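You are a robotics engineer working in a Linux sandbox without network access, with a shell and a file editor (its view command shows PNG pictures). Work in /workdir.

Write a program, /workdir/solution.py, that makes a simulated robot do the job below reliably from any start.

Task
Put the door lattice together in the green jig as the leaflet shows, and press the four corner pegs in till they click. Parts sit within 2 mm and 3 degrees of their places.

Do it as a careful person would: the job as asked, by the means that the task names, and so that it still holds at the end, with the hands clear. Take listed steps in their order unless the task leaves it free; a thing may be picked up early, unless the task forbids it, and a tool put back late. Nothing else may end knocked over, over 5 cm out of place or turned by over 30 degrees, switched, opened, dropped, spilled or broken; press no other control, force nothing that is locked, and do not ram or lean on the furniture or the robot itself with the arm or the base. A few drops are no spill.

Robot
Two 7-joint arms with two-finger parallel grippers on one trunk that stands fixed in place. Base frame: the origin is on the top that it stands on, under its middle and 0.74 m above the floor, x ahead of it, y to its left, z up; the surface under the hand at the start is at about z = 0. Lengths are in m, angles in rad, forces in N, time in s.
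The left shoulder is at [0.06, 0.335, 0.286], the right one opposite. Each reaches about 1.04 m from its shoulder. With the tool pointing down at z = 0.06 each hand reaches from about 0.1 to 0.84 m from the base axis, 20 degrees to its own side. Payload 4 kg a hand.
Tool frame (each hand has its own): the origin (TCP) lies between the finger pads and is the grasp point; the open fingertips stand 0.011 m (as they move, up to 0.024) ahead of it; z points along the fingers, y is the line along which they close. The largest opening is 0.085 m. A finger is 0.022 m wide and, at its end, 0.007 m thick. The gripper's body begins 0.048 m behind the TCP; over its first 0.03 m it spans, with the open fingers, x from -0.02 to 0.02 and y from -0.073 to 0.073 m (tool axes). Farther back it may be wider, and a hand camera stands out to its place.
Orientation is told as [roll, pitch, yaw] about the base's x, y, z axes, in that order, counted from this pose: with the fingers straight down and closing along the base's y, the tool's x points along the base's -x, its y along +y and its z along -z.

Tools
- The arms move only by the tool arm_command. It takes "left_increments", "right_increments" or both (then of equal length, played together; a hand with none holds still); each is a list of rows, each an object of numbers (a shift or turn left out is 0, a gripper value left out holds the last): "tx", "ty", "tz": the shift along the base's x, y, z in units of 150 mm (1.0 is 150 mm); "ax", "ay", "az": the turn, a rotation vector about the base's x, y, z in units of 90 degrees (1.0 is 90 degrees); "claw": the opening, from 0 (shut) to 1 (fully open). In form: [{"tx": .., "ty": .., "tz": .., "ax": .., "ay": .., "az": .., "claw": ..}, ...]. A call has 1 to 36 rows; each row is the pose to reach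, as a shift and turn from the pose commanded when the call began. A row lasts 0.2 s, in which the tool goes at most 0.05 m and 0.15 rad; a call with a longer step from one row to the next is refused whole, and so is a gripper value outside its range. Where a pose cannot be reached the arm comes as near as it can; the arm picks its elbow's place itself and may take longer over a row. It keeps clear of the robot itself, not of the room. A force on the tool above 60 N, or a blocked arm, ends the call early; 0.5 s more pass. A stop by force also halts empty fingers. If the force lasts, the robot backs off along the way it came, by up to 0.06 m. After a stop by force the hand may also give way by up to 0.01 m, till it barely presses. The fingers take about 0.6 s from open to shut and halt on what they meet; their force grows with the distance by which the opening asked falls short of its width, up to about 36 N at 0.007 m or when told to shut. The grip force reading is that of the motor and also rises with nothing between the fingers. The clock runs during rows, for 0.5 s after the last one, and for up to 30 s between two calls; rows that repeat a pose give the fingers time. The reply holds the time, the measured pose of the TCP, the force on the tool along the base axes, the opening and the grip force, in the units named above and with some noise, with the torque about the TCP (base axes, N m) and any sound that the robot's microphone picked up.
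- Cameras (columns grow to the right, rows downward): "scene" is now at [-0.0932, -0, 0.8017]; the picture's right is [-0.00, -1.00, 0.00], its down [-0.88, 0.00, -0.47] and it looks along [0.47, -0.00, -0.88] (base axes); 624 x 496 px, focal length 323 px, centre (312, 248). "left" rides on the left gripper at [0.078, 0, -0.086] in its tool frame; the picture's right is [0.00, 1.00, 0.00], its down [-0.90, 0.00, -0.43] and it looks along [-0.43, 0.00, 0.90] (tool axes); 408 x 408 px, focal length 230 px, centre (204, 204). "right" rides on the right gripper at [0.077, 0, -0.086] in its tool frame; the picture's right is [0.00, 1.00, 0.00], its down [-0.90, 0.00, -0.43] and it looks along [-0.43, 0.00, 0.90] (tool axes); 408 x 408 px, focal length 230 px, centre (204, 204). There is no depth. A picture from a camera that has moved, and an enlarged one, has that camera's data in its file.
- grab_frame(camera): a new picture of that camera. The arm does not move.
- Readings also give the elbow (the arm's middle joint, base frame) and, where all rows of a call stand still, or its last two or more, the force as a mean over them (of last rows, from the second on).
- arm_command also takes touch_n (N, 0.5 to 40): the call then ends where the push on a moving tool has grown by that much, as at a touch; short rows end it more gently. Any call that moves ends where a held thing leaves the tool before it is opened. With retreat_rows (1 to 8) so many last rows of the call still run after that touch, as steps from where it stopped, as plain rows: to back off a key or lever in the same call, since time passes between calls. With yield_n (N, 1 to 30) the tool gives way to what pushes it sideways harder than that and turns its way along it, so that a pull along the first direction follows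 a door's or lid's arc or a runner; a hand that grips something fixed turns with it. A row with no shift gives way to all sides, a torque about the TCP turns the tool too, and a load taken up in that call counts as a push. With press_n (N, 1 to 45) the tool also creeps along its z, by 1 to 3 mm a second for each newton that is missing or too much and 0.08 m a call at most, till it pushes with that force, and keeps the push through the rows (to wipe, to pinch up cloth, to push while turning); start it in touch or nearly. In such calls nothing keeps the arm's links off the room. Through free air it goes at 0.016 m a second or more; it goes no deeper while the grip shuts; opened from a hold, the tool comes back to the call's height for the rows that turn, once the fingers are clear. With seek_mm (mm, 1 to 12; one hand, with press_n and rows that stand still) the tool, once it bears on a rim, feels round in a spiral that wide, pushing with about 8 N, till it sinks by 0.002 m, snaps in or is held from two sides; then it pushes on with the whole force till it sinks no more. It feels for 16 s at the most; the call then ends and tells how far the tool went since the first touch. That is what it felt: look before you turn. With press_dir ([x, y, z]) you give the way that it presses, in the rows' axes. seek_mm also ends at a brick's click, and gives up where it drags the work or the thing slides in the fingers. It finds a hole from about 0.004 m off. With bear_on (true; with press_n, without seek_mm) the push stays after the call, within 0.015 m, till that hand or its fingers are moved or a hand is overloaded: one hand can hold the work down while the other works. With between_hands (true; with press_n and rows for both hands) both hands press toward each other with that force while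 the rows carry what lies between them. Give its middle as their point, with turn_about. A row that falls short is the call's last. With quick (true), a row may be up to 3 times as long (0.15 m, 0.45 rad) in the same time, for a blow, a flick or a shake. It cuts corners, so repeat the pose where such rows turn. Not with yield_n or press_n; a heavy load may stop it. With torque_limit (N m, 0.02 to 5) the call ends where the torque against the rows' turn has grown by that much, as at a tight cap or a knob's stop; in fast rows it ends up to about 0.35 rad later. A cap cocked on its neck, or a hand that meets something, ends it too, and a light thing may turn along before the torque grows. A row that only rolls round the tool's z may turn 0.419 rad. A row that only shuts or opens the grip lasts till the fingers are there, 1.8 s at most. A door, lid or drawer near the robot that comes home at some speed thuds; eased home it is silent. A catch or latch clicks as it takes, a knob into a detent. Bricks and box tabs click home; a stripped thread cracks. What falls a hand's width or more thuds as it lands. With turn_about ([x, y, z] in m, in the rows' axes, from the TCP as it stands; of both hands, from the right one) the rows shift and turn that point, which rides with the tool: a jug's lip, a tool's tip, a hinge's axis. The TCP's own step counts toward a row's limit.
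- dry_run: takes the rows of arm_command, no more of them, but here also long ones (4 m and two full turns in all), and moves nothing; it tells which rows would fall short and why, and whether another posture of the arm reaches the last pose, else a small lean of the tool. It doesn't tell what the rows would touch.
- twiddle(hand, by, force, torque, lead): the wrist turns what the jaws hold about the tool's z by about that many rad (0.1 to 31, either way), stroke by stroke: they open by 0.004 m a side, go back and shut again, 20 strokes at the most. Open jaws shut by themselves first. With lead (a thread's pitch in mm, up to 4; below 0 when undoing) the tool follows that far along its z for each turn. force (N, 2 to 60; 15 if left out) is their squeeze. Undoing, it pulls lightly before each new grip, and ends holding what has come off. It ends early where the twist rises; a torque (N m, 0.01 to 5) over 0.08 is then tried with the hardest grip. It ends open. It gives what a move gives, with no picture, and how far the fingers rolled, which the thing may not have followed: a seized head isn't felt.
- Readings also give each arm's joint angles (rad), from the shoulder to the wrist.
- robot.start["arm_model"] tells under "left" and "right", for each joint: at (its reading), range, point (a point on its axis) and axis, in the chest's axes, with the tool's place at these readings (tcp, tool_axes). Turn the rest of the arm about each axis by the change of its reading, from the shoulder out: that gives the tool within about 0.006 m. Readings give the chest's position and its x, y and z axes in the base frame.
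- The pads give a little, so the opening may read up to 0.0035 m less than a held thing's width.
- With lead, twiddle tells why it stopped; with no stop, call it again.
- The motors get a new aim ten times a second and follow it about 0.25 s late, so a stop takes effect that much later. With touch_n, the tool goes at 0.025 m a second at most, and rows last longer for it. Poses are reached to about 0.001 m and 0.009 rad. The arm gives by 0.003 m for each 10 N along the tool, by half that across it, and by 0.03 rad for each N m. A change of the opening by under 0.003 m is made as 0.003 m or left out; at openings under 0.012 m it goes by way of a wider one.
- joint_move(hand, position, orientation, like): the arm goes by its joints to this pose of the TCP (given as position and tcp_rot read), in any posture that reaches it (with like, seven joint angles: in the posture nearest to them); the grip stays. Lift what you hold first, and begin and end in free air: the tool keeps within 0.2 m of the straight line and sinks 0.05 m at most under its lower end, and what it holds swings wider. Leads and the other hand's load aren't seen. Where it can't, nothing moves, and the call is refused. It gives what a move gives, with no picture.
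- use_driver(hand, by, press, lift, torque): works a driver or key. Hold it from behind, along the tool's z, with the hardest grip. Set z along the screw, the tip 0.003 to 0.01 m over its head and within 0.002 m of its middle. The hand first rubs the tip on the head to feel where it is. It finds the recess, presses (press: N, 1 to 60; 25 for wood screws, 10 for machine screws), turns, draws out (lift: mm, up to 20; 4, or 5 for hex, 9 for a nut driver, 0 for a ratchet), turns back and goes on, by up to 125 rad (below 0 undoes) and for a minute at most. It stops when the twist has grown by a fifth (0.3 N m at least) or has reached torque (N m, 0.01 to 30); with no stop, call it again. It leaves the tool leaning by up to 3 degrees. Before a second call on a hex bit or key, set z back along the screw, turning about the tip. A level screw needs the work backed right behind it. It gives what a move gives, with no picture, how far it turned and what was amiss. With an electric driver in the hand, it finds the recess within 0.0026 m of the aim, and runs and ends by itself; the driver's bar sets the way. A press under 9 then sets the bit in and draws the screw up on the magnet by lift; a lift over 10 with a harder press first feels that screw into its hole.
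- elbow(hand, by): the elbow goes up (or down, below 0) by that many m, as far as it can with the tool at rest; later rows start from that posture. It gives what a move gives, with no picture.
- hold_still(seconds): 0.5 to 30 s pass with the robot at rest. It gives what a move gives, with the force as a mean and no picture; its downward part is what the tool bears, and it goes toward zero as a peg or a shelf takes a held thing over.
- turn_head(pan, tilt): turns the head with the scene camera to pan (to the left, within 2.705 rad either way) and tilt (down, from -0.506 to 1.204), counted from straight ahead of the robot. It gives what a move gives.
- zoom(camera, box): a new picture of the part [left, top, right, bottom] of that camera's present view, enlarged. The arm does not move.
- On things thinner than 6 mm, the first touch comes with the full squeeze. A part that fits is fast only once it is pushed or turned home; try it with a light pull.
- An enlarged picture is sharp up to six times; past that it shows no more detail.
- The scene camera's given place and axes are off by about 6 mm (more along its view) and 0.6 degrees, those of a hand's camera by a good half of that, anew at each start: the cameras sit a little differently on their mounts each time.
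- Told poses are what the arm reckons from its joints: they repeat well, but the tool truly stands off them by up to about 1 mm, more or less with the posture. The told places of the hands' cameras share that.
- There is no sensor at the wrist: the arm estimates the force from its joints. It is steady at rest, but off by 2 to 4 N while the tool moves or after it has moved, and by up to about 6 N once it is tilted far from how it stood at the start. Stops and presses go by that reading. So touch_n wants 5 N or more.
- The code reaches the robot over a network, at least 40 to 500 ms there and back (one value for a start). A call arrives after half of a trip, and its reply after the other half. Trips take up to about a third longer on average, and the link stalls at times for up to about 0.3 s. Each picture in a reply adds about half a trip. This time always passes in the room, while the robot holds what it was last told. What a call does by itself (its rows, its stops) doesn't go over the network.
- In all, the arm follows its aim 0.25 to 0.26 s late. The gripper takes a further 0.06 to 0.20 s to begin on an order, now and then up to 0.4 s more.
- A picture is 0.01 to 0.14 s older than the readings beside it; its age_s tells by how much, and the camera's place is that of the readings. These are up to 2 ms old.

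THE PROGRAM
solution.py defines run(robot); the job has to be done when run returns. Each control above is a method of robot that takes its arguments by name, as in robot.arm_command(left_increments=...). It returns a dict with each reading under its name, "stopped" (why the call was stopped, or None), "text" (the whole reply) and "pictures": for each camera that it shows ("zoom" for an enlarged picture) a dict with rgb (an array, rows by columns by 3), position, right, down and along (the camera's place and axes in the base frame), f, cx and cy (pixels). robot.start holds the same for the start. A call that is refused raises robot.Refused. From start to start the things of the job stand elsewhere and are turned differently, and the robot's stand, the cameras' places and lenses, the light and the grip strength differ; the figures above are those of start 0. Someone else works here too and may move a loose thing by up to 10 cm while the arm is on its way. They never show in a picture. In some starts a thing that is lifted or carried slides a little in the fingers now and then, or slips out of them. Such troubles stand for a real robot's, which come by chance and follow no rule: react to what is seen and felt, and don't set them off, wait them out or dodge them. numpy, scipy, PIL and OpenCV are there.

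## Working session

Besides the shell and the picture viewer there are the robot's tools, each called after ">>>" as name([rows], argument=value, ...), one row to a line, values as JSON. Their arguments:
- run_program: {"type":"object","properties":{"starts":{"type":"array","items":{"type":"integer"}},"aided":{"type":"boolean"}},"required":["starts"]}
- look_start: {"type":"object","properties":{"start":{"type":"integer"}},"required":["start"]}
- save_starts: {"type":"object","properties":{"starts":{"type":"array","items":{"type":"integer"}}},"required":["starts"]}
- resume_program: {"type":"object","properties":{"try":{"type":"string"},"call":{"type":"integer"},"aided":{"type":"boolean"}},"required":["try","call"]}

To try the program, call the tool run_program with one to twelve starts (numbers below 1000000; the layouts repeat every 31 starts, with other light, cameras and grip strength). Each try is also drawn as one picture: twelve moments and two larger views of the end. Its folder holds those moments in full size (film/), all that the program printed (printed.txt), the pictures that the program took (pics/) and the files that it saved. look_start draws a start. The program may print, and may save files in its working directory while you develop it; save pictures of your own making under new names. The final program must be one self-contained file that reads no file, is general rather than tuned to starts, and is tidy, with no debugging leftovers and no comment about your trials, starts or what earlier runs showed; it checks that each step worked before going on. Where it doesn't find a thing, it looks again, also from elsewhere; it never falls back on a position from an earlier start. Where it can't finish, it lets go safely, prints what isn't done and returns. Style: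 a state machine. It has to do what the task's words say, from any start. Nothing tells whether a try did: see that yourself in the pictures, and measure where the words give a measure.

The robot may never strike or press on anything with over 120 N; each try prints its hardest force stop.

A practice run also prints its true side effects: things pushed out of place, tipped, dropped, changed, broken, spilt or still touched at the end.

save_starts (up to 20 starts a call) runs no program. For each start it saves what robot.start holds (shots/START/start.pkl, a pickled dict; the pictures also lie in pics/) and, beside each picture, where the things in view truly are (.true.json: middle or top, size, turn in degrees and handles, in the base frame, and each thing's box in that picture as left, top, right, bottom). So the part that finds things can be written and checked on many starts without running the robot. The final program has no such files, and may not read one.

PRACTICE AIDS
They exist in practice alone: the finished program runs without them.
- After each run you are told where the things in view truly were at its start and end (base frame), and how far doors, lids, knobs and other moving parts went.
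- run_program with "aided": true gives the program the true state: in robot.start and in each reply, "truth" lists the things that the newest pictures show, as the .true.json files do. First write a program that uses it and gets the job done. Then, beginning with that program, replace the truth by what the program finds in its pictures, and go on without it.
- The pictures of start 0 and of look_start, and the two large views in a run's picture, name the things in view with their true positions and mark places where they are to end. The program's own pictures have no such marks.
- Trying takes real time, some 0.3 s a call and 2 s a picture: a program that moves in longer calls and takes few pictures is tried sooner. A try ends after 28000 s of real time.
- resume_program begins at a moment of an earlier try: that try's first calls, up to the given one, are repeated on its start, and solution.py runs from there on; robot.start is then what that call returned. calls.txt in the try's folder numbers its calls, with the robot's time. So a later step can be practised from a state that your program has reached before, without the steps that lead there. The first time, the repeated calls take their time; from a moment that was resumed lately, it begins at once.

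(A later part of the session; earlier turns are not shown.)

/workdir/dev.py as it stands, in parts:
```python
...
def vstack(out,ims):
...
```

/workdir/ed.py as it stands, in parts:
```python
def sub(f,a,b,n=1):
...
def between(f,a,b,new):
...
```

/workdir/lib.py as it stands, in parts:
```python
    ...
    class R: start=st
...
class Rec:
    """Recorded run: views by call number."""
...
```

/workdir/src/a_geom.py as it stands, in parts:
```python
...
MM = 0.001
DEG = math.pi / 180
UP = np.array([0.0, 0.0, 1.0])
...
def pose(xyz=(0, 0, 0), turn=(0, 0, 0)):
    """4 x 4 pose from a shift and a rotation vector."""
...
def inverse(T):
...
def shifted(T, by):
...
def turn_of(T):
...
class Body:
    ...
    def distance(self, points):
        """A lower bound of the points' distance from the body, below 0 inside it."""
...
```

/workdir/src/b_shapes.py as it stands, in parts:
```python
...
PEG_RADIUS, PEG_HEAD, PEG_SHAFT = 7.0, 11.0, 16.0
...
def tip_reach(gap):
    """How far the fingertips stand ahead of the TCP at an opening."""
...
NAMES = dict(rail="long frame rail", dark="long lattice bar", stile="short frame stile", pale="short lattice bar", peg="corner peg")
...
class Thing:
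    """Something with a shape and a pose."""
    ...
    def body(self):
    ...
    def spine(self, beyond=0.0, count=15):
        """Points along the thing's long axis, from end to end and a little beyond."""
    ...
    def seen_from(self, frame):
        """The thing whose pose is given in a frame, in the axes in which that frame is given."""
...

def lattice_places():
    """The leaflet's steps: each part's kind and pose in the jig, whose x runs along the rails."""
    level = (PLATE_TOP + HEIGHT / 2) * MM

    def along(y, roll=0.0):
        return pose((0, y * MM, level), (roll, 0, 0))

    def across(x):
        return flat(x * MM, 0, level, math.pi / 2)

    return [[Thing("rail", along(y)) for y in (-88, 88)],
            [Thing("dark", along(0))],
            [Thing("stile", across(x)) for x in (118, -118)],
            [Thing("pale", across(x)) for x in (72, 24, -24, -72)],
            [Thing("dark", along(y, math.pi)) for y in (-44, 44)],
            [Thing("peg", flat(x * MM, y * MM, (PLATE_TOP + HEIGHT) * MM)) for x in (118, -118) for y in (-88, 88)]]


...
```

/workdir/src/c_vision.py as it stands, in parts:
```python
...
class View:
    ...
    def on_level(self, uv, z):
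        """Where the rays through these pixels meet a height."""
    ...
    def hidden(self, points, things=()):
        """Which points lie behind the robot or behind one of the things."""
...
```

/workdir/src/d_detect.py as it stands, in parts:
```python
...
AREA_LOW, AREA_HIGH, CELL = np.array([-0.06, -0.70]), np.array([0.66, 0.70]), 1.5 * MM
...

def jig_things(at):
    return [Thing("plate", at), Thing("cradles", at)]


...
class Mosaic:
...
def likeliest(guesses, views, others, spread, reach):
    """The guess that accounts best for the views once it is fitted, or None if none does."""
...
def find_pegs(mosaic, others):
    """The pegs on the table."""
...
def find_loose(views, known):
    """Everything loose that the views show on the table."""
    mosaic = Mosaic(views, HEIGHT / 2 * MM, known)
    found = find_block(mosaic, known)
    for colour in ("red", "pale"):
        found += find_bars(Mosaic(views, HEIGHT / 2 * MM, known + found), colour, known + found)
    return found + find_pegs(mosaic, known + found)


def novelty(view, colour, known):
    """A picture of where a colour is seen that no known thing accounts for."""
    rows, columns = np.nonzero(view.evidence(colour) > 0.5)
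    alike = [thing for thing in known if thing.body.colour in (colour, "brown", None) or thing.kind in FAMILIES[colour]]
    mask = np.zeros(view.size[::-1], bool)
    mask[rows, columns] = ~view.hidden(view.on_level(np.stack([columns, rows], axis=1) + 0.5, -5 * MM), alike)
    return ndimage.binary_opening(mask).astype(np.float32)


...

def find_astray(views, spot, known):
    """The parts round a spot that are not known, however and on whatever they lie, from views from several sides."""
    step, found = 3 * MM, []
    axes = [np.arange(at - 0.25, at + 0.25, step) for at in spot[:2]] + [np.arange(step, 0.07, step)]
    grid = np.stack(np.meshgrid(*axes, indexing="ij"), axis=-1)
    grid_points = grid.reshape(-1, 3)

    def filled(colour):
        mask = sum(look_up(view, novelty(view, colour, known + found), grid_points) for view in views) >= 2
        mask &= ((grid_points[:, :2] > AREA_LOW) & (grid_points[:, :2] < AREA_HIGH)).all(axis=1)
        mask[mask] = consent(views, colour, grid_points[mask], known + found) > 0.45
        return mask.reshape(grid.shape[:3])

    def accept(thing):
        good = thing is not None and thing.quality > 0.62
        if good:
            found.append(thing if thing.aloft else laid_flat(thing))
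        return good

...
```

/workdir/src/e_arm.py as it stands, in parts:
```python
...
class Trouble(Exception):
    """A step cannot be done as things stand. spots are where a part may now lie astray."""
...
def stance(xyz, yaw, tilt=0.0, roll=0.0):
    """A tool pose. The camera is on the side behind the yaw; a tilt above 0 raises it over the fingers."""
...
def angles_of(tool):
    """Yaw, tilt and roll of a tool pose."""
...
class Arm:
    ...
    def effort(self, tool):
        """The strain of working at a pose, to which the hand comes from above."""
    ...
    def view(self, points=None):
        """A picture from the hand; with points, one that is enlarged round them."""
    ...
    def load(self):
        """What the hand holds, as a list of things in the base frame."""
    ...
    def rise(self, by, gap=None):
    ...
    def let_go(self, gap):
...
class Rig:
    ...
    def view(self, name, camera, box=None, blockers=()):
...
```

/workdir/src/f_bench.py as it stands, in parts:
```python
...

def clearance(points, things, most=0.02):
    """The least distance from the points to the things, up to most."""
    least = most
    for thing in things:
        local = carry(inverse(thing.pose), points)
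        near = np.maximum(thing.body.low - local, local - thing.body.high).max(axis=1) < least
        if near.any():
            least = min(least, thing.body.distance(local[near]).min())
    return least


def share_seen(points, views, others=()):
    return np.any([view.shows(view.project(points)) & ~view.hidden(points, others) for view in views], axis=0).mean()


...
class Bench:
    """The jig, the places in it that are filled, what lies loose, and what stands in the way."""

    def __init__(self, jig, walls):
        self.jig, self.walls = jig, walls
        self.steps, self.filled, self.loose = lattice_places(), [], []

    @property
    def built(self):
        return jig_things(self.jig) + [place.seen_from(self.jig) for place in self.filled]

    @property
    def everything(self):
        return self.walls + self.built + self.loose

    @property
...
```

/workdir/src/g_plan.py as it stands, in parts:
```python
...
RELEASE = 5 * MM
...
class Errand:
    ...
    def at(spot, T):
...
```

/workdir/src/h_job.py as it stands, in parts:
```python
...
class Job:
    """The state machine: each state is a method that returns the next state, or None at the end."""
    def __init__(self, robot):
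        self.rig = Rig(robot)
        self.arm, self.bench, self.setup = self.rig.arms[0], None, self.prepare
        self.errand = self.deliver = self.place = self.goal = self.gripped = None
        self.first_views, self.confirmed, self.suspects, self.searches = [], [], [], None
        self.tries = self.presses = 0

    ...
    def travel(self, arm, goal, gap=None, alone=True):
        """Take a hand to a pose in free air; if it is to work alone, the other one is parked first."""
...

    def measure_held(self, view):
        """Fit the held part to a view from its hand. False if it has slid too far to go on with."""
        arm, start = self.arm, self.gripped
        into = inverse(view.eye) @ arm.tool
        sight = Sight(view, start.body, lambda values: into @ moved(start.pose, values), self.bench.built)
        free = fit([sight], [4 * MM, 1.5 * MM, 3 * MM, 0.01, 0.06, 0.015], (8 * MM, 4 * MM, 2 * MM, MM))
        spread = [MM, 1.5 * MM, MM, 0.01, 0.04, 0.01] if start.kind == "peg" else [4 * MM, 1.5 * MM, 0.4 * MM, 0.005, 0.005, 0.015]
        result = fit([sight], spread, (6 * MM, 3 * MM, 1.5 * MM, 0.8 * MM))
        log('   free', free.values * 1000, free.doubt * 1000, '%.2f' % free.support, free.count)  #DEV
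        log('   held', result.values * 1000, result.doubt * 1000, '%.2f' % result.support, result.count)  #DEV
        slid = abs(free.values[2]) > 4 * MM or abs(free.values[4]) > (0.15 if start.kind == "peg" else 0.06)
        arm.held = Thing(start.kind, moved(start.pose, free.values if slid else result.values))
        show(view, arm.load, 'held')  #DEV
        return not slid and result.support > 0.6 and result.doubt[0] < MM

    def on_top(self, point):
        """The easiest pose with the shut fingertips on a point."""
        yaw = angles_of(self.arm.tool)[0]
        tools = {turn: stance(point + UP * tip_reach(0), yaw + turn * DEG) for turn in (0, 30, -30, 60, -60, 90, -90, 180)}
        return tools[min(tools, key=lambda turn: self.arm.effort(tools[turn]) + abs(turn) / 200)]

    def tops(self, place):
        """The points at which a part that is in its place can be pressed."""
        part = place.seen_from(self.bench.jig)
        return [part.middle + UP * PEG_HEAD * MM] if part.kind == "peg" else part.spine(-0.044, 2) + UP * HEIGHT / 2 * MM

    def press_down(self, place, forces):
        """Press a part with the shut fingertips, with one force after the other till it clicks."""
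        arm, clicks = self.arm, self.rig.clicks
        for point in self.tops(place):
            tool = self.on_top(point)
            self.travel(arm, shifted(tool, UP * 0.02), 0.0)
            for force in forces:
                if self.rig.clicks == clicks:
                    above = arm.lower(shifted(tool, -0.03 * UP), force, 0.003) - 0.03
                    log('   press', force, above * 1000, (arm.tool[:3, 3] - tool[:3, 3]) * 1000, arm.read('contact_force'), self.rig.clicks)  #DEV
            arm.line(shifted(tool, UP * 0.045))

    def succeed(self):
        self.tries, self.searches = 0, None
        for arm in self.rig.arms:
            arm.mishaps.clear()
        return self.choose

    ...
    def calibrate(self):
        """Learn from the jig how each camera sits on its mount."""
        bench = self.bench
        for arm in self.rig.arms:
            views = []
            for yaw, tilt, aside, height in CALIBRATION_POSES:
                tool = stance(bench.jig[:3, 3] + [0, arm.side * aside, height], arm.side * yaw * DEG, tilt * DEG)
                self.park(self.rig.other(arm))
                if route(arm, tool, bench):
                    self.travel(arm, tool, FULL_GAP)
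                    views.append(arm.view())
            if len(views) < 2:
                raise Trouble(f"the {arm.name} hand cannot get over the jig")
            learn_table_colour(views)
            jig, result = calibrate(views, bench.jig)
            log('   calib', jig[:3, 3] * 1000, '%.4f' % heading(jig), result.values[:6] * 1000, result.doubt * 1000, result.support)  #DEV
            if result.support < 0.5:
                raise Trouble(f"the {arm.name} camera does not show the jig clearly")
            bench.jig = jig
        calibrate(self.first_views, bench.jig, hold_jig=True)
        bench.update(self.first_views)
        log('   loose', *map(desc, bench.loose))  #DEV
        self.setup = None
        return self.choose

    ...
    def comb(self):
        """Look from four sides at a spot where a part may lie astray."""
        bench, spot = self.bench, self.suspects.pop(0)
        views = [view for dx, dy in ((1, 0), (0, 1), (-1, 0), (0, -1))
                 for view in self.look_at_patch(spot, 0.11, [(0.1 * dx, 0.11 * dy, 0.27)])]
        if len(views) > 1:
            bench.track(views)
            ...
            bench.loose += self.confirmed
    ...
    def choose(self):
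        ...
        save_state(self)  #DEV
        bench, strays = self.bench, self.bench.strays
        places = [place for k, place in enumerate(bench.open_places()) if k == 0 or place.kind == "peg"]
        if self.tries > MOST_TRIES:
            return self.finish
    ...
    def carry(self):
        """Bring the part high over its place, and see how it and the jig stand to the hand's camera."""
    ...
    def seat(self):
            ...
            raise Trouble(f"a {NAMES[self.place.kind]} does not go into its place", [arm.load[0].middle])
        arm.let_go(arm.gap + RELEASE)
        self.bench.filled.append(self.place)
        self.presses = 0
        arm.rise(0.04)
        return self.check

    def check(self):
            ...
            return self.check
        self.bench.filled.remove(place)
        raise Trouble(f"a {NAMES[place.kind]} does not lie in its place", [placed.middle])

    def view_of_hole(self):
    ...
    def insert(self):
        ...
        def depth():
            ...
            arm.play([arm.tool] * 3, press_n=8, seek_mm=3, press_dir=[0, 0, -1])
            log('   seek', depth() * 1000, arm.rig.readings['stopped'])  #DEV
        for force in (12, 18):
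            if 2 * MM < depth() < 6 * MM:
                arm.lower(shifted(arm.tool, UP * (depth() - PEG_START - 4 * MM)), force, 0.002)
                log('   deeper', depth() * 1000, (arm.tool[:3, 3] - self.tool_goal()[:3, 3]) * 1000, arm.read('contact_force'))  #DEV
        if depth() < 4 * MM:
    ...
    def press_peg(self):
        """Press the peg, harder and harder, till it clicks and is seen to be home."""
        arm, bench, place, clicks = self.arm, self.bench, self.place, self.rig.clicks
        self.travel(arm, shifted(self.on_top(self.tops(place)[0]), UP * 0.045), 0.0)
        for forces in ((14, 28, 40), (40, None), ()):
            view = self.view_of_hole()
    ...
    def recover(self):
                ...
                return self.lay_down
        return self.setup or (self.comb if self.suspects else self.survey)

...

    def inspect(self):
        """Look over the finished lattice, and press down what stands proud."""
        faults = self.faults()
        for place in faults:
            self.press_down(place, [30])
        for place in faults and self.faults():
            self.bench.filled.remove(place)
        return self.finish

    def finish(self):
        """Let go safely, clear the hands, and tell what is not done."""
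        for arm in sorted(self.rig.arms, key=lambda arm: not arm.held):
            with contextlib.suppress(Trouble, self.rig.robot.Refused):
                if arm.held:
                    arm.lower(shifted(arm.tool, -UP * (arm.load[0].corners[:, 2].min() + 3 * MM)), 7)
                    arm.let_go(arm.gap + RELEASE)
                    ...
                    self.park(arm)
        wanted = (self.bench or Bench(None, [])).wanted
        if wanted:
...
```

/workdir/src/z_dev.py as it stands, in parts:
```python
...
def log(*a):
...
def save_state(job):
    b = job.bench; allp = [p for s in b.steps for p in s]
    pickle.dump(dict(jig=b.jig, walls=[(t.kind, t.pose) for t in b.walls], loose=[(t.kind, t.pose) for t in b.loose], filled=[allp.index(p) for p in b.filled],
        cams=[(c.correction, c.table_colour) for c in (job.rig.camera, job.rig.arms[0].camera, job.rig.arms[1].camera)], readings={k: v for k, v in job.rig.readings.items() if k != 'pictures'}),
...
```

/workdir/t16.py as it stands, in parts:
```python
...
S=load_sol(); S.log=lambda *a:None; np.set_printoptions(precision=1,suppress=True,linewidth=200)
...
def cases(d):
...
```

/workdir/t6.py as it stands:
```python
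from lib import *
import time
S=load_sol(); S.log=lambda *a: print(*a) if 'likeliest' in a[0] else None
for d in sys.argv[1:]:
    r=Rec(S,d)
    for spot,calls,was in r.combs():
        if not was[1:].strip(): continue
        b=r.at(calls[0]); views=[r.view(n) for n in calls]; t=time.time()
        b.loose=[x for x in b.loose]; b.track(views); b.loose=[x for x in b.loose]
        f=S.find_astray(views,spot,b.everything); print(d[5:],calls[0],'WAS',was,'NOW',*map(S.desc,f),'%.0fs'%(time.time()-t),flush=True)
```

```bash
cd /workdir && cat > e1.py <<'E'
from ed import *
# ghosts
sub('d_detect.py','''    mask = np.zeros(view.size[::-1], bool)
    mask[rows, columns] = ~view.hidden(view.on_level(np.stack([columns, rows], axis=1) + 0.5, -5 * MM), alike)
    return ndimage.binary_opening(mask).astype(np.float32)''','''    coloured, explained = np.zeros((2, *view.size[::-1]), bool)
    coloured[rows, columns] = True
    explained[rows, columns] = view.hidden(view.on_level(np.stack([columns, rows], axis=1) + 0.5, -5 * MM), alike)
    return ndimage.binary_opening(coloured & ~ndimage.binary_dilation(explained, iterations=2)).astype(np.float32)''')
sub('d_detect.py','''        good = thing is not None and thing.quality > 0.62
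''','''        good = thing is not None and thing.quality > 0.62 and not buried(thing, known + found)
''')
sub('d_detect.py','''def find_astray(''','''def buried(thing, others):
    """Whether much of a thing would lie inside other things, where it cannot be."""
    points = np.vstack([thing.spine(-3 * MM) + side * 3 * MM * thing.upward for side in (-1, 1)])
    return np.mean([clearance(point[None], others) < -1.5 * MM for point in points]) > 0.3


def find_astray(''')
sub('d_detect.py','''        mask &= ((grid_points[:, :2] > AREA_LOW) & (grid_points[:, :2] < AREA_HIGH)).all(axis=1)
''','''        mask &= in_area(grid_points)
''')
sub('d_detect.py','''    return found + find_pegs(mosaic, known + found)''','''    return [thing for thing in found + find_pegs(mosaic, known + found) if in_area(thing.middle)]''')
sub('d_detect.py','''def jig_things(at):''','''def in_area(points):
    return ((points[..., :2] > AREA_LOW) & (points[..., :2] < AREA_HIGH)).all(axis=-1)


def jig_things(at):''')
# clearance moves up to the shapes
between('f_bench.py','def clearance(','def share_seen','')
sub('b_shapes.py','''def lattice_places():''','''def clearance(points, things, most=0.02):
    """The least distance from the points to the things, up to most."""
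    least = most
    for thing in things:
        local = carry(inverse(thing.pose), points)
        near = np.maximum(thing.body.low - local, local - thing.body.high).max(axis=1) < least
        if near.any():
            least = min(least, thing.body.distance(local[near]).min())
    return least


def lattice_places():''')
# jig reset
sub('f_bench.py','''    """The jig, the places in it that are filled, what lies loose, and what stands in the way."""

    def __init__(self, jig, walls):
        self.jig, self.walls = jig, walls''','''    """The jig, the places in it that are filled, what lies loose, and what stands in the way.

    calibrated is the jig's pose for all cameras; jig is that pose, or one that suits the latest close view.
    """

    def __init__(self, jig, walls):
        self.calibrated, self.jig, self.walls = jig, jig, walls''')
sub('h_job.py','''            bench.jig = jig
''','''            bench.calibrated = bench.jig = jig
''')
sub('h_job.py','''        bench, spot = self.bench, self.suspects.pop(0)
''','''        bench, spot = self.bench, self.suspects.pop(0)
        bench.jig = bench.calibrated
''')
sub('h_job.py','''        bench, strays = self.bench, self.bench.strays
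''','''        bench, strays = self.bench, self.bench.strays
        bench.jig = bench.calibrated
''')
sub('z_dev.py','''dict(jig=b.jig,''','''dict(jig=b.calibrated,''')
# pressing with either hand
between('h_job.py','    def on_top(','    def tops(','''    def on_top(self, point):
        """The hand that can best set its shut fingertips on a point, and its pose there."""
        options = []
        for arm, turn in itertools.product(self.rig.arms, (0, 30, -30, 60, -60, 90, -90, 135, -135, 180)):
            tool = stance(point + UP * tip_reach(0), angles_of(arm.tool)[0] + turn * DEG)
            options.append((arm.effort(tool) + abs(turn) / 200 + (arm is not self.arm), arm, tool))
        return min(options, key=lambda option: option[0])[1:]

''')
sub('h_job.py','''        arm, clicks = self.arm, self.rig.clicks
        for point in self.tops(place):
            tool = self.on_top(point)
''','''        clicks = self.rig.clicks
        for point in self.tops(place):
            arm, tool = self.on_top(point)
            self.arm = arm
''')
sub('h_job.py','''        arm, bench, place, clicks = self.arm, self.bench, self.place, self.rig.clicks
        self.travel(arm, shifted(self.on_top(self.tops(place)[0]), UP * 0.045), 0.0)
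''','''        bench, place, clicks = self.bench, self.place, self.rig.clicks
        self.arm, tool = self.on_top(self.tops(place)[0])
        self.travel(self.arm, shifted(tool, UP * 0.045), 0.0)
''')
# a part that has been let go of stays to be checked
sub('h_job.py','''        self.errand = self.deliver = self.place = self.goal = self.gripped = None''','''        self.errand = self.deliver = self.place = self.goal = self.gripped = self.due = None''')
sub('h_job.py','''    def succeed(self):
        self.tries, self.searches = 0, None
''','''    def leave(self, checker):
        """Let go of the part in its place. The state that checks it stays due till it has passed or failed."""
        self.arm.let_go(self.arm.gap + RELEASE)
        self.bench.filled.append(self.place)
        self.due, self.presses = checker, 0
        self.arm.rise(0.04)
        return checker

    def reject(self):
        """Count the place of the part last put in as empty again."""
        self.bench.filled.remove(self.place)
        self.due = None

    def succeed(self):
        self.tries, self.searches, self.due = 0, None, None
''')
sub('h_job.py','''        arm.let_go(arm.gap + RELEASE)
        self.bench.filled.append(self.place)
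        self.presses = 0
        arm.rise(0.04)
        return self.check
''','''        return self.leave(self.check)
''')
sub('h_job.py','''        self.bench.filled.remove(place)
        raise Trouble(f"a {NAMES[place.kind]} does not lie''','''        self.reject()
        raise Trouble(f"a {NAMES[place.kind]} does not lie''')
sub('h_job.py','''        arm.let_go(arm.gap + RELEASE)
        bench.filled.append(self.place)
        arm.rise(0.04)
        return self.press_peg
''','''        return self.leave(self.press_peg)
''')
sub('h_job.py','''        bench.filled.remove(place)
        raise Trouble("a peg is not home''','''        self.reject()
        raise Trouble("a peg is not home''')
sub('h_job.py','''        return self.setup or (self.comb''','''        return self.setup or self.due or (self.comb''')
sub('h_job.py','''        wanted = (self.bench or''','''        if self.due:
            self.reject()
        wanted = (self.bench or''')
between('h_job.py','    def inspect(','    def finish(','''    def inspect(self):
        """Look over the finished lattice, press down what stands proud, and fetch a top bar that has come out."""
        faults = self.faults()
        for place in faults:
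            self.press_down(place, [30])
        faults = faults and self.faults()
        for place in faults:
            self.bench.filled.remove(place)
        self.inspections += 1
        if faults and self.inspections < 3 and all(place in self.bench.steps[4] for place in faults):
            self.suspects += [place.seen_from(self.bench.jig).middle for place in faults]
            return self.comb
        return self.finish

''')
sub('h_job.py','self.tries = self.presses = 0','self.tries = self.presses = self.inspections = 0')
# a peg that has turned in the fingers
sub('h_job.py','''        arm, start = self.arm, self.gripped
        into =''','''        arm, start = self.arm, self.gripped
        if start.kind == "peg" and self.peg_has_turned(view):
            return False
        into =''')
sub('h_job.py','''    def measure_held(''','''    def peg_has_turned(self, view, limit=0.12):
        """Whether the held peg has turned in the fingers by more than the limit; it is then taken to sit as it is seen."""
        arm, head = self.arm, pose((0, 0, PEG_HEAD / 2 * MM))
        start = arm.load[0].pose
        guesses = [Thing("peg", start @ head @ pose(turn=(0, tilt, 0)) @ inverse(head)) for tilt in np.arange(-4, 5) / 4]
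        peg = likeliest(guesses, [view], self.bench.built, [1.5 * MM, MM, 2 * MM, 0.01, 0.1, 0], 5 * MM)
        log('   turned', peg and (turn_of(inverse(start) @ peg.pose), peg.quality))  #DEV
        if peg and abs(turn_of(inverse(start) @ peg.pose)[1]) < limit:
            return False
        arm.held = peg.seen_from(inverse(arm.tool)) if peg else arm.held
        return True

    def measure_held(''')
sub('h_job.py','''            log('   seek', depth() * 1000, arm.rig.readings['stopped'])  #DEV
''','''            log('   seek', depth() * 1000, arm.rig.readings['stopped'])  #DEV
            if self.peg_has_turned(self.view_of_hole(), 0.35):
                arm.rise(0.03)
                raise Trouble("a peg has turned in the fingers")
''')
E
python3 e1.py && python3 build.py && python3 t6.py runs/012_start* runs/011* 2>&1 | grep -v likeliest | cut -c1-250
```

```text
2195 lines
012_start12 388 WAS 4 darkU(443,50,21 q0.81) darkU(395,44,21 q0.86) pegS(389,224,7 q0.87) NOW pegS(389,224,7 q0.86) pegS(484,-3,7 q0.70) 1s
012_start14 40 WAS 4 railU(431,83,22 q0.99) NOW railU(431,83,22 q0.99) 3s
012_start14 143 WAS 4 stileS(339,-176,10 q0.97) NOW stileS(340,-176,10 q0.97) 3s
012_start4 224 WAS 4 paleU(329,-297,9 q0.88) NOW 1s
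012_start8 280 WAS 4 darkD(338,449,9 q0.99) NOW 1s
012_start9 114 WAS 4 stileS(458,85,28 q0.89) NOW stileS(458,85,28 q0.89) 3s
012_start9 210 WAS 4 paleU(248,-190,9 q0.94) NOW 1s
012_start9 271 WAS 4 paleS(333,-477,6 q0.78) pegS(250,-390,7 q0.91) NOW paleS(333,-477,6 q0.78) pegS(250,-390,7 q0.91) 2s
012_start9 528 WAS 4 pegS(450,-90,7 q0.91) NOW pegS(450,-90,7 q0.91) 1s
011_start3 159 WAS 4 paleU(394,-346,9 q0.90) NOW 1s
011_start3 201 WAS 4 paleS(348,-138,6 q0.84) NOW paleS(348,-138,6 q0.84) 2s
011_start3 271 WAS 4 paleS(437,256,6 q0.76) NOW paleS(437,256,6 q0.76) 2s
011_start3 300 WAS 4 paleS(404,-181,6 q0.66) NOW paleS(404,-181,6 q0.66) 2s
011_start3 341 WAS 4 paleU(353,-33,40 q0.98) NOW paleU(353,-33,40 q0.98) 2s
011_start3 382 WAS 4 darkD(400,69,39 q0.94) NOW darkD(400,69,39 q0.94) 3s
011_start4 43 WAS 4 railD(410,157,24 q0.89) NOW railD(410,157,24 q0.89) 3s
011_start4 94 WAS 4 railD(372,324,9 q0.96) NOW 1s
011_start4 137 WAS 4 railD(375,231,9 q0.84) stileD(370,232,27 q0.58) NOW railD(375,231,9 q0.83) 3s
011_start4 248 WAS 4 darkS(384,172,19 q0.96) NOW darkS(384,172,19 q0.97) 3s
011_start4 348 WAS 4 stileU(517,58,9 q0.96) NOW 1s
011_start4 437 WAS 4 paleU(329,-327,9 q0.80) NOW 1s
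011_start4 633 WAS 4 pegD(349,-160,11 q0.93) NOW pegD(349,-160,11 q0.93) 1s
011_start5 42 WAS 4 railD(422,93,22 q1.00) NOW railD(422,93,22 q1.00) 3s
011_start5 104 WAS 4 railS(383,260,10 q0.93) darkD(386,256,28 q0.59) NOW railS(383,260,10 q0.93) 3s
011_start5 138 WAS 4 railS(400,-37,22 q0.97) NOW railS(400,-37,22 q0.98) 3s
011_start5 286 WAS 4 paleU(377,91,39 q0.99) NOW paleU(377,91,39 q0.99) 2s
011_start5 323 WAS 4 paleU(340,-143,9 q0.81) NOW paleU(340,-143,9 q0.81) 2s
011_start5 340 WAS 4 paleS(358,-24,35 q0.84) NOW paleS(358,-24,34 q0.98) 2s
011_start6 43 WAS 4 railU(385,246,9 q0.93) railD(390,247,26 q0.56) NOW 1s
011_start6 96 WAS 4 railU(280,74,26 q0.95) NOW railU(280,74,26 q0.95) 3s
011_start6 137 WAS 4 darkS(372,354,6 q0.96) NOW darkS(372,354,6 q0.96) 2s
011_start6 153 WAS 4 darkS(391,286,6 q0.94) NOW darkS(391,286,6 q0.94) 2s
011_start6 184 WAS 4 darkS(359,297,6 q0.96) NOW darkS(359,297,6 q0.96) 2s
011_start6 216 WAS 4 darkS(383,302,6 q0.98) NOW darkS(383,302,6 q0.98) 2s
011_start6 258 WAS 4 darkU(335,202,31 q0.96) NOW darkU(335,202,31 q0.96) 3s
011_start6 339 WAS 4 paleU(371,-164,21 q0.87) NOW paleU(371,-164,21 q0.87) 2s
```

```bash
cd /workdir && cat > t18.py <<'E'
from t16 import *
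for d in sys.argv[1:]:
    r=Rec(S,d); job=S.Job(r.rig.robot); job.rig=r.rig; out=[]
    for n,st,h,nxt in cases(d):
        if st!='carry': continue
        job.bench=r.at(n); v=r.view(n); job.arm=arm=r.rig.arms[r.R[n][1]['camera']=='right']; arm.held=h
        S.log=lambda *a: out.append('%d: %s'%(n,a[1] and '%.2f q%.2f'%(a[1][0][1],a[1][1]))) if 'turned' in a[0] else None
        job.peg_has_turned(v)
    print(d[5:],*out,sep=' | ')
E
python3 t18.py runs/012_start*; grep -B3 -A12 "slipped" runs/012_start4/log.txt | cut -c1-150 | grep -E "errand|astray|slipped|travel" | head
```

```text
012_start0 | 315: 0.01 q1.00 | 353: -0.00 q0.93 | 394: 0.00 q1.00 | 465: -0.00 q0.98
012_start1 | 299: 0.01 q0.95 | 325: 0.01 q0.89 | 353: 0.00 q0.89 | 395: 0.01 q1.00
012_start10 | 310: -0.00 q1.00 | 337: -0.08 q0.73 | 365: 0.01 q0.96 | 394: 0.01 q0.93
012_start11 | 293: 0.00 q1.00 | 320: 0.01 q0.86 | 346: -0.00 q0.89 | 389: 0.01 q0.93
012_start12 | 343: 0.01 q0.93 | 372: 0.21 q0.88 | 413: 0.01 q1.00 | 462: 0.01 q0.98 | 622: -0.00 q0.98
012_start13 | 288: -0.00 q1.00 | 329: 0.01 q0.98 | 358: -0.01 q0.94 | 398: 0.04 q1.00
012_start14 | 354: 0.02 q0.98 | 383: 0.01 q1.00 | 412: 0.00 q0.98 | 452: -0.00 q0.93
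012_start2 | 291: 0.01 q0.90 | 320: -0.15 q0.85 | 350: 0.01 q0.93 | 390: 0.01 q0.96
012_start4 | 330: 0.00 q0.98 | 357: 0.01 q0.80 | 403: 0.00 q1.00 | 440: 0.00 q1.00
012_start6 | 287: 0.01 q1.00 | 313: 0.00 q0.94 | 338: 0.00 q1.00 | 388: 0.01 q0.93
012_start8 | 316: 0.01 q0.98 | 352: 0.01 q0.98 | 378: -0.00 q1.00 | 423: 0.01 q1.00 | 457: 0.01 q0.98
012_start9 | 408: -0.00 q0.98 | 441: 0.00 q0.94 | 472: 0.00 q0.97
TROUBLE a short lattice bar slipped out of the fingers
   travel right [ 476.7  -252.39  198.71] [-150.  -10.    0.] 7 miss 0.9 None
   travel right [ 359.46 -125.51  198.71] [-120.  -10.    0.] 7 miss 0.8 None
   travel right [ 206.09 -294.12  252.9 ] [-90.  10.   0.] 9 miss 0.5 None
   travel right [ 264.5  -460.17  240.43] [-150.   25.    0.] 13 miss 0.3 None
```

>>> run_program(starts=[9,12,3,5,7,15], aided=true)

```text
start 9: the program ran to its end; ended at 740 s after 394 calls; force stops 0; side effects: none; picture: runs/013_start9/film.png
truly, at the start (base frame, m): 
truly, at the end (base frame, m): long frame rail middle [0.212, 0.1, 0.021], turned -90.0 degrees; long frame rail middle [0.388, 0.1, 0.021], turned -90.0 degrees; long lattice bar middle [0.3, 0.1, 0.021], turned 90.0 degrees; long lattice bar middle [0.255, 0.1, 0.021], turned -90.0 degrees; long lattice bar middle [0.344, 0.1, 0.021], turned -90.0 degrees; short frame stile middle [0.3, 0.218, 0.021], turned 180.0 degrees; short frame stile middle [0.3, -0.018, 0.021], turned 0.0 degrees; short lattice bar middle [0.299, 0.172, 0.021], turned 0.0 degrees; short lattice bar middle [0.3, 0.028, 0.021], turned 0.0 degrees; short lattice bar middle [0.299, 0.124, 0.021], turned 0.0 degrees; short lattice bar middle [0.3, 0.076, 0.021], turned 180.0 degrees; corner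 peg middle [0.249, -0.389, 0.007], turned 111.0 degrees; corner peg middle [0.448, -0.09, 0.007], turned 152.0 degrees; corner peg middle [0.474, 0.15, 0.007], turned 136.0 degrees
Setback: the left hand did not get to its pose (out of reach)
Setback: the left hand did not get to its pose (out of reach)
Setback: the left hand did not get to its pose (out of reach)
Setback: the left hand did not get to its pose (out of reach)
Setback: the left hand did not get to its pose (out of reach)
Setback: the left hand did not get to its pose (out of reach)
Setback: the left hand did not get to its pose (out of reach)
Setback: the left hand did not get to its pose (out of reach)
Setback: the left hand did not get to its pose (out of reach)
Setback: the left hand did not get to its pose (out of reach)
Setback: the left hand did not get to its pose (out of reach)
Setback: the left hand did not get to its pose (out of reach)
Setback: the left hand did not get to its pose (out of reach)
Setback: the left hand did not get to its pose (out of reach)
Setback: the left hand did not get to its pose (out of reach)
Setback: the left hand did not get to its pose (out of reach)
Setback: the left hand did not get to its pose (out of reach)
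Setback: the left hand did not get to its pose (out of reach)
Setback: the left hand did not get to its pose (out of reach)
Setback: the left hand did not get to its pose (out of reach)
Not in place: 4 x corner peg

start 12: the program ran to its end; ended at 1273 s after 615 calls; force stops 0; side effects: none; picture: runs/013_start12/film.png
truly, at the start (base frame, m): 
truly, at the end (base frame, m): long frame rail middle [0.438, 0.05, 0.021], turned -90.0 degrees; long frame rail middle [0.262, 0.05, 0.021], turned -90.0 degrees; long lattice bar middle [0.35, 0.05, 0.021], turned 90.0 degrees; long lattice bar middle [0.306, 0.05, 0.021], turned -90.0 degrees; long lattice bar middle [0.394, 0.05, 0.021], turned -90.0 degrees; short frame stile middle [0.35, 0.168, 0.021], turned 0.0 degrees; short frame stile middle [0.35, -0.068, 0.021], turned 0.0 degrees; short lattice bar middle [0.35, 0.074, 0.021], turned 0.0 degrees; short lattice bar middle [0.35, -0.021, 0.021], turned 0.0 degrees; short lattice bar middle [0.35, 0.026, 0.021], turned -180.0 degrees; short lattice bar middle [0.35, 0.122, 0.021], turned -180.0 degrees; corner peg middle [0.262, 0.168, 0.028], turned -19.0 degrees; corner peg middle [0.438, 0.168, 0.028], turned -58.0 degrees; corner peg middle [0.438, -0.068, 0.027], turned 126.0 degrees; corner peg middle [0.262, -0.068, 0.028], turned 11.0 degrees
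Setback: a peg does not go into its hole
Setback: a peg does not go into its hole
The lattice is together and its pegs are home.

start 3: the program ran to its end; ended at 740 s after 424 calls; force stops 0; side effects: none; picture: runs/013_start3/film.png
truly, at the start (base frame, m): 
truly, at the end (base frame, m): long frame rail middle [0.438, 0.05, 0.021], turned -90.0 degrees; long frame rail middle [0.262, 0.05, 0.021], turned -90.0 degrees; long lattice bar middle [0.35, 0.05, 0.021], turned -90.0 degrees; long lattice bar middle [0.394, 0.051, 0.021], turned -90.0 degrees; long lattice bar middle [0.306, 0.05, 0.021], turned -90.0 degrees; short frame stile middle [0.35, 0.169, 0.021], turned 0.0 degrees; short frame stile middle [0.351, -0.068, 0.021], turned 0.0 degrees; short lattice bar middle [0.35, 0.074, 0.021], turned 0.0 degrees; short lattice bar middle [0.35, 0.026, 0.021], turned 0.0 degrees; short lattice bar middle [0.35, -0.022, 0.021], turned -180.0 degrees; short lattice bar middle [0.35, 0.122, 0.021], turned 0.0 degrees; corner peg middle [0.438, 0.169, 0.027], turned -57.0 degrees; corner peg middle [0.262, 0.168, 0.027], turned -16.0 degrees; corner peg middle [0.263, -0.068, 0.028], turned 23.0 degrees; corner peg middle [0.439, -0.068, 0.027], turned 109.0 degrees
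The lattice is together and its pegs are home.

start 5: the program ran to its end; ended at 2401 s after 1012 calls; force stops 0; side effects: none; picture: runs/013_start5/film.png
truly, at the start (base frame, m): 
truly, at the end (base frame, m): long frame rail middle [0.438, 0.05, 0.021], turned 90.0 degrees; long frame rail middle [0.262, 0.05, 0.021], turned -90.0 degrees; long lattice bar middle [0.35, 0.05, 0.021], turned -90.0 degrees; long lattice bar middle [0.306, 0.05, 0.021], turned -90.0 degrees; long lattice bar middle [0.394, 0.05, 0.021], turned -90.0 degrees; short frame stile middle [0.35, -0.068, 0.021], turned 0.0 degrees; short frame stile middle [0.35, 0.168, 0.021], turned 0.0 degrees; short lattice bar middle [0.35, 0.074, 0.021], turned 0.0 degrees; short lattice bar middle [0.35, -0.022, 0.021], turned 0.0 degrees; short lattice bar middle [0.35, 0.122, 0.021], turned 0.0 degrees; short lattice bar middle [0.35, 0.026, 0.021], turned 0.0 degrees; corner peg middle [0.262, -0.069, 0.028], turned -1.0 degrees; corner peg middle [0.438, -0.068, 0.028], turned -74.0 degrees; corner peg middle [0.438, 0.168, 0.027], turned -61.0 degrees
Setback: a peg is not home in its hole
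Setback: a corner peg does not lie as it seemed to
Setback: a corner peg does not lie as it seemed to
Setback: the left hand did not get to its pose (out of reach)
Setback: a corner peg slipped out of the fingers
Setback: a corner peg does not lie as it seemed to
Setback: a corner peg does not lie as it seemed to
Setback: the left hand did not get to its pose (out of reach)
Setback: a corner peg does not lie as it seemed to
Setback: a corner peg does not lie as it seemed to
Setback: a corner peg does not lie as it seemed to
Setback: the left hand did not get to its pose (out of reach)
Setback: a corner peg does not lie as it seemed to
Setback: a corner peg does not lie as it seemed to
Setback: the left hand did not get to its pose (out of reach)
Setback: a corner peg does not lie as it seemed to
Setback: a corner peg does not lie as it seemed to
Setback: a corner peg does not lie as it seemed to
Setback: a corner peg does not lie as it seemed to
Setback: a corner peg does not lie as it seemed to
Setback: a corner peg does not lie as it seemed to
Setback: a corner peg does not lie as it seemed to
Setback: a corner peg does not lie as it seemed to
Setback: a corner peg does not lie as it seemed to
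Setback: a corner peg does not lie as it seemed to
Setback: a corner peg does not lie as it seemed to
Setback: a corner peg does not lie as it seemed to
Setback: a corner peg does not lie as it seemed to
Setback: a corner peg does not lie as it seemed to
Not in place: 1 x corner peg

start 7: the program ran to its end; ended at 824 s after 457 calls; force stops 0; side effects: none; picture: runs/013_start7/film.png
truly, at the start (base frame, m): 
truly, at the end (base frame, m): long frame rail middle [0.262, 0.05, 0.021], turned -90.0 degrees; long frame rail middle [0.438, 0.05, 0.021], turned -90.0 degrees; long lattice bar middle [0.35, 0.05, 0.021], turned -90.0 degrees; long lattice bar middle [0.306, 0.05, 0.021], turned -90.0 degrees; long lattice bar middle [0.394, 0.05, 0.021], turned -90.0 degrees; short frame stile middle [0.35, -0.068, 0.021], turned 0.0 degrees; short frame stile middle [0.35, 0.168, 0.021], turned 0.0 degrees; short lattice bar middle [0.35, 0.122, 0.021], turned 0.0 degrees; short lattice bar middle [0.35, 0.074, 0.021], turned 0.0 degrees; short lattice bar middle [0.35, 0.026, 0.021], turned -180.0 degrees; short lattice bar middle [0.349, -0.022, 0.021], turned -180.0 degrees; corner peg middle [0.262, -0.068, 0.028], turned 0.0 degrees; corner peg middle [0.438, 0.168, 0.027], turned -60.0 degrees; corner peg middle [0.438, -0.068, 0.028], turned 110.0 degrees; corner peg middle [0.262, 0.168, 0.028], turned -20.0 degrees
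Setback: a peg does not go into its hole
The lattice is together and its pegs are home.

start 15: the program ran to its end; ended at 814 s after 420 calls; force stops 0; side effects: none; picture: runs/013_start15/film.png
truly, at the start (base frame, m): 
truly, at the end (base frame, m): 
The lattice is together and its pegs are home.
```

```bash
cd /workdir && n=$(grep -n TROUBLE runs/013_start9/log.txt | head -1 | cut -d: -f1); sed -n "$((n-30)),$((n+16))p" runs/013_start9/log.txt | cut -c1-330
```

```text
   errand right pegS(447,-355,7 q0.82) carry [118.  88.  30.] cost 0.40 open 26 [157.84 -20.     0.  ] [-5.17  0.   23.8 ]
STATE approach t 543 tries 0
   travel left [100.  655.  260.7] [180.   0.   0.] 25 miss 1.0 None
   travel right [ 429.98 -325.54  178.62] [157.84  10.     0.  ] 17 miss 0.4 None
   pic 304 grab_frame
   seen blockU(439,-179,11 q0.87) pegS(446,-355,7 q0.75) pegS(449,-90,7 q0.90)
STATE choose t 555 tries 1
   saved 304
   errand right pegS(446,-355,7 q0.75) carry [118.  88.  30.] cost 0.40 open 26 [155.78 -20.     0.  ] [-5.17  0.   23.8 ]
STATE take t 555 tries 1
   travel right [ 457.41 -359.95   57.69] [155.78 -20.     0.  ] 8 miss 0.8 None
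   pic 306 zoom
   pre [-0.25 -2.43  0.    0.   -0.   41.21] [0.04 0.08 0.   0.   0.   4.27] 1.00 97
   down 0.30724959920476125 0.5485050564163256 [0.3, 0.1, 1.6]
   grip 14.1 26.0 [0.3, 0.0, 1.6]
STATE carry t 566 tries 1
   travel right [230.53 211.91  96.63] [-19.03  69.89   0.58] 48 miss 1.5 None
   pic 313 zoom
   likeliest pegU(210,220,86 q0.93) 0.03 pegU(210,220,86 q0.91) 0.04 pegU(210,219,86 q0.81) 0.11 pegU(211,219,86 q0.64) 0.28
   turned (array([-0.02,  0.  ,  0.  ]), np.float64(0.9285714285714286))
   free [  1.64   0.88  -1.04  -3.41  -0.74 -19.1 ] [ 0.58  0.09  0.85  9.7  10.7   7.74] 0.93 54
   held [  1.06   0.89  -0.19  -5.64 -10.07 -14.52] [0.45 0.08 0.67 9.6  9.8  6.88] 0.93 55
   jig [-0.3   0.19  0.52  0.43  0.67 -4.92] [0.67 0.37 0.6  1.96 1.96 4.38] 1.00 65
STATE insert t 577 tries 1
   pic 316 zoom
   jig [-0.02  0.09  0.07  0.08  0.07 -0.25] [0.44 0.25 0.33 1.   1.   3.26] 1.00 50
   insert 6.66483366376084 [-0.14  0.2   1.34] [3.4, -1.6, 4.4]
STATE press_peg t 590 tries 1
   travel right [ 100.  -655.   260.7] [180.   0.   0.] 46 miss 0.6 None
   travel left [211.23 219.64 111.35] [-179.91    0.      0.  ] 25 miss 7.3 None
TROUBLE the left hand did not get to its pose (out of reach)
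STATE recover t 612 tries 2
STATE press_peg t 620 tries 2
   travel left [211.23 219.64 111.35] [179.98   0.     0.  ] 6 miss 15.6 None
TROUBLE the left hand did not get to its pose (out of reach)
STATE recover t 623 tries 3
STATE press_peg t 627 tries 3
   travel left [211.23 219.64 111.35] [-179.98    0.      0.  ] 6 miss 15.7 None
TROUBLE the left hand did not get to its pose (out of reach)
STATE recover t 629 tries 4
STATE press_peg t 633 tries 4
   travel left [211.23 219.64 111.35] [-179.97    0.      0.  ] 6 miss 15.7 None
TROUBLE the left hand did not get to its pose (out of reach)
STATE recover t 635 tries 5
STATE press_peg t 638 tries 5
   travel left [211.23 219.64 111.35] [-179.97    0.      0.  ] 6 miss 15.7 None
TROUBLE the left hand did not get to its pose (out of reach)
```

```bash
cd /workdir && n=$(grep -n TROUBLE runs/013_start5/log.txt | head -1 | cut -d: -f1); sed -n "$((n-36)),$((n+90))p" runs/013_start5/log.txt | grep -v "^   pic" | cut -c1-200
```

```text
STATE carry t 694 tries 1
   travel right [448.43 151.01  96.47] [-58.23  69.71   1.29] 51 miss 0.7 None
   likeliest pegU(438,168,83 q0.92) 0.10 pegU(438,168,83 q0.91) 0.11 pegS(437,170,88 q0.92) 0.33 pegU(439,167,83 q0.62) 0.44
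   turned (array([ 0., -0., -0.]), np.float64(0.9230769230769231))
   free [-0.74  0.45 -1.05  1.36  2.78  6.14] [0.52 0.07 0.72 9.64 9.25 7.51] 0.91 53
   held [-0.83  0.45 -0.91  2.06  1.51  4.62] [0.4  0.07 0.55 9.48 7.98 6.35] 0.94 54
   jig [-0.02 -0.49 -0.06  0.06  0.04  0.91] [0.3  0.31 0.62 1.96 1.98 1.83] 0.94 65
STATE insert t 706 tries 1
   jig [-0.05 -0.1   0.01  0.05  0.    0.4 ] [0.23 0.2  0.33 0.99 0.99 1.51] 1.00 58
   insert 5.112086400173875 [-0.08  0.01  2.89] [-0.4, 0.9, 4.9]
   deeper 10.11208640017388 [ 0.02 -0.19 -2.11] [-0.3, -2.0, 8.5]
STATE press_peg t 722 tries 1
   travel right [437.38 167.73 110.74] [-57.12   0.     0.  ] 13 miss 0.5 None
   jig [-0.34  0.62 -0.14 -0.19  0.15 -3.8 ] [0.21 0.16 0.44 1.85 1.95 1.5 ] 0.97 146
   measure peg [118. -88.  30.] [0.36 0.42 5.19 0.01 0.31 5.19] [ 0.24  0.16  0.65 17.48 22.95  0.  ] 1.00 60
   travel right [437.49 168.02  85.59] [-57.24   0.     0.  ] 2 miss 0.3 None
   call 356 arm_command | stopped in row 10 (right hand): the force on the tool changed by as much as was asked; the commanded pose now lies on the row's line, as far along as the tool got | ["right j
   press 14 4.5063845618616565 [0.41 0.08 4.51] [-1.2, -1.4, 3.0] 1
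   call 357 arm_command | stopped in row 9 (right hand): the force on the tool changed by as much as was asked; the commanded pose now lies on the row's line, as far along as the tool got | ["right jo
   press 28 4.0063845618616565 [0.11 0.08 4.01] [-2.5, 0.6, 0.9] 1
   call 358 arm_command | stopped in row 10 (right hand): the force on the tool changed by as much as was asked; the commanded pose now lies on the row's line, as far along as the tool got | ["right j
   press 40 3.306384561861664 [-0.09 -0.02  3.31] [-1.1, -0.6, 1.3] 1
   jig [ 0.67  0.58 -0.16 -0.28  0.33  1.79] [0.21 0.15 0.42 1.85 1.94 1.45] 0.96 144
   measure peg [118. -88.  30.] [ 0.36  0.3   4.48  0.11 -0.08  4.48] [ 0.25  0.16  0.65 17.83 23.04  0.  ] 1.00 60
   travel right [437.95 168.76  85.44] [-57.18   0.     0.  ] 2 miss 0.9 None
   call 362 arm_command | stopped in row 15 (right hand): the force on the tool changed by as much as was asked; the commanded pose now lies on the row's line, as far along as the tool got | ["right j
   press 40 3.4636870299958185 [0.35 0.24 3.46] [0.3, 0.9, -0.1] 1
   press None 2.06368702999582 [1.35 1.24 2.06] [-10.1, -14.3, 49.0] 1
   call 364 arm_command | None | ["right joints allow a turn about the tool's z of: [4.712, -2.269]", 'heard: snap']
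   jig [-1.07 -0.2   0.03  0.28  0.07 -5.2 ] [0.24 0.18 0.38 1.85 1.94 1.71] 0.99 114
   measure peg [118. -88.  30.] [0. 0. 6. 0. 0. 6.] [ 0.4  0.4  6.  30.  30.   0. ] 0.00 0
TROUBLE a peg is not home in its hole
STATE recover t 748 tries 2
STATE comb t 750 tries 2
   travel right [ 100.  -655.1  260.8] [180.   0.   0.] 45 miss 0.4 None
   travel left [577.86 144.57 197.73] [150. -10.   0.] 30 miss 0.5 None
   travel left [366.13 352.08 239.68] [150.  25.   0.] 11 miss 0.7 None
   travel left [337.3  239.02 158.68] [90. 25. -0.] 11 miss 0.6 None
   travel left [366.58  57.9  158.68] [180.  25.   0.] 30 miss 0.6 None
   rod red 0 0.0
   rod pale 84 0
   lump 84 [437.46 167.57  37.32]
   likeliest pegD(438,167,40 q0.75) 0.46 pegS(434,170,35 q0.68) 0.52 pegS(438,162,36 q0.66) 0.54 pegS(441,165,35 q0.62) 0.55
   astray [437.5  168.1   41.03] 4 pegD(438,167,40 q0.75)
STATE choose t 782 tries 2
   saved 376
   errand left pegD(438,167,40 q0.75) lay_down None cost 3.67 open 18 [150. -15.   0.] [ 2.41 -0.51 30.01]
STATE take t 782 tries 2
   travel left [442.06 164.02  99.34] [150. -15.   0.] 13 miss 0.5 None
   pre [-0.33  0.01  0.   -0.    0.   36.91] [ 0.09  0.06  0.    0.    0.   64.11] 0.70 89
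   down -0.13874732335063256 0.6177542440017739 [-0.2, 1.3, -2.7]
   grip 0.0 31.7 [-0.1, 1.3, -2.6]
TROUBLE a corner peg does not lie as it seemed to
STATE recover t 807 tries 3
STATE comb t 807 tries 3
   travel left [577.96 143.64 197.73] [150. -10.   0.] 6 miss 1.3 None
   travel left [366.23 351.15 239.68] [150.  25.   0.] 11 miss 1.2 None
   travel left [337.4  238.09 158.68] [90. 25. -0.] 11 miss 0.9 None
   travel left [366.69  56.97 158.68] [180.  25.   0.] 30 miss 0.7 None
   rod red 0 0.0
   rod pale 83 0
   lump 83 [437.29 167.55  37.37]
   likeliest pegD(438,167,40 q0.78) 0.32 pegS(433,171,36 q0.65) 0.45 pegS(442,167,36 q0.64) 0.46 pegS(432,167,36 q0.62) 0.46
   astray [437.6  167.17  39.73] 4 pegD(438,167,40 q0.78)
STATE choose t 825 tries 3
   saved 392
   errand left pegD(438,167,40 q0.78) lay_down None cost 3.64 open 18 [ 60. -15.   0.] [ 2.62 -0.06 29.97]
STATE take t 825 tries 3
   travel left [434.84 162.59  99.7 ] [ 60. -15.   0.] 27 miss 0.5 None
   pre [ -0.32  -0.08  -0.    -0.    -0.   -31.3 ] [ 0.05  0.07  0.    0.    0.   57.32] 0.84 90
   down -0.50362855807419 0.5576966309695615 [0.0, 2.0, 0.9]
   grip 0.0 31.7 [0.0, 1.8, 1.0]
TROUBLE a corner peg does not lie as it seemed to
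STATE recover t 850 tries 4
STATE comb t 850 tries 4
   travel left [577.86 143.56 197.73] [150. -10.   0.] 17 miss 0.7 None
   travel left [366.13 351.07 239.68] [150.  25.   0.] 11 miss 0.5 None
   travel left [337.3  238.01 158.68] [90. 25. -0.] 11 miss 0.5 None
   travel left [366.58  56.89 158.68] [180.  25.   0.] 30 miss 107.1 None
TROUBLE the left hand did not get to its pose (out of reach)
STATE recover t 867 tries 5
STATE survey t 876 tries 5
   travel left [100.  654.9 260.8] [180.   0.   0.] 34 miss 0.7 None
   loose blockU(489,-230,11 q0.98) pegS(555,-311,7 q0.97) pegS(461,-117,7 q1.00)
STATE choose t 886 tries 5
   saved 417
   errand right pegS(555,-311,7 q0.97) carry [118. -88.  30.] cost 0.57 open 26 [ 66.12 -20.     0.  ] [-5.17  0.   23.8 ]
STATE approach t 886 tries 5
   travel right [ 587.44 -285.19  149.19] [66.12 10.    0.  ] 26 miss 0.7 None
   seen pegS(555,-310,7 q0.96)
STATE choose t 899 tries 6
   saved 419
   errand right pegS(555,-310,7 q0.96) carry [118. -88.  30.] cost 0.57 open 26 [ 63.57 -20.    -0.  ] [-5.17  0.   23.8 ]
STATE take t 899 tries 6
   travel right [ 548.93 -321.98   57.69] [ 63.57 -20.    -0.  ] 8 miss 0.7 None
   pre [-0.5  -0.88  0.    0.   -0.   45.65] [0.08 0.04 0.   0.   0.   4.85] 0.99 93
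   down -0.19275013481134806 0.586533690994701 [-0.9, 2.2, 0.2]
   grip 14.0 39.7 [-0.8, 2.2, 0.4]
STATE carry t 910 tries 6
   travel right [447.42 150.08  96.58] [-59.99  70.     0.04] 73 miss 0.6 None
```

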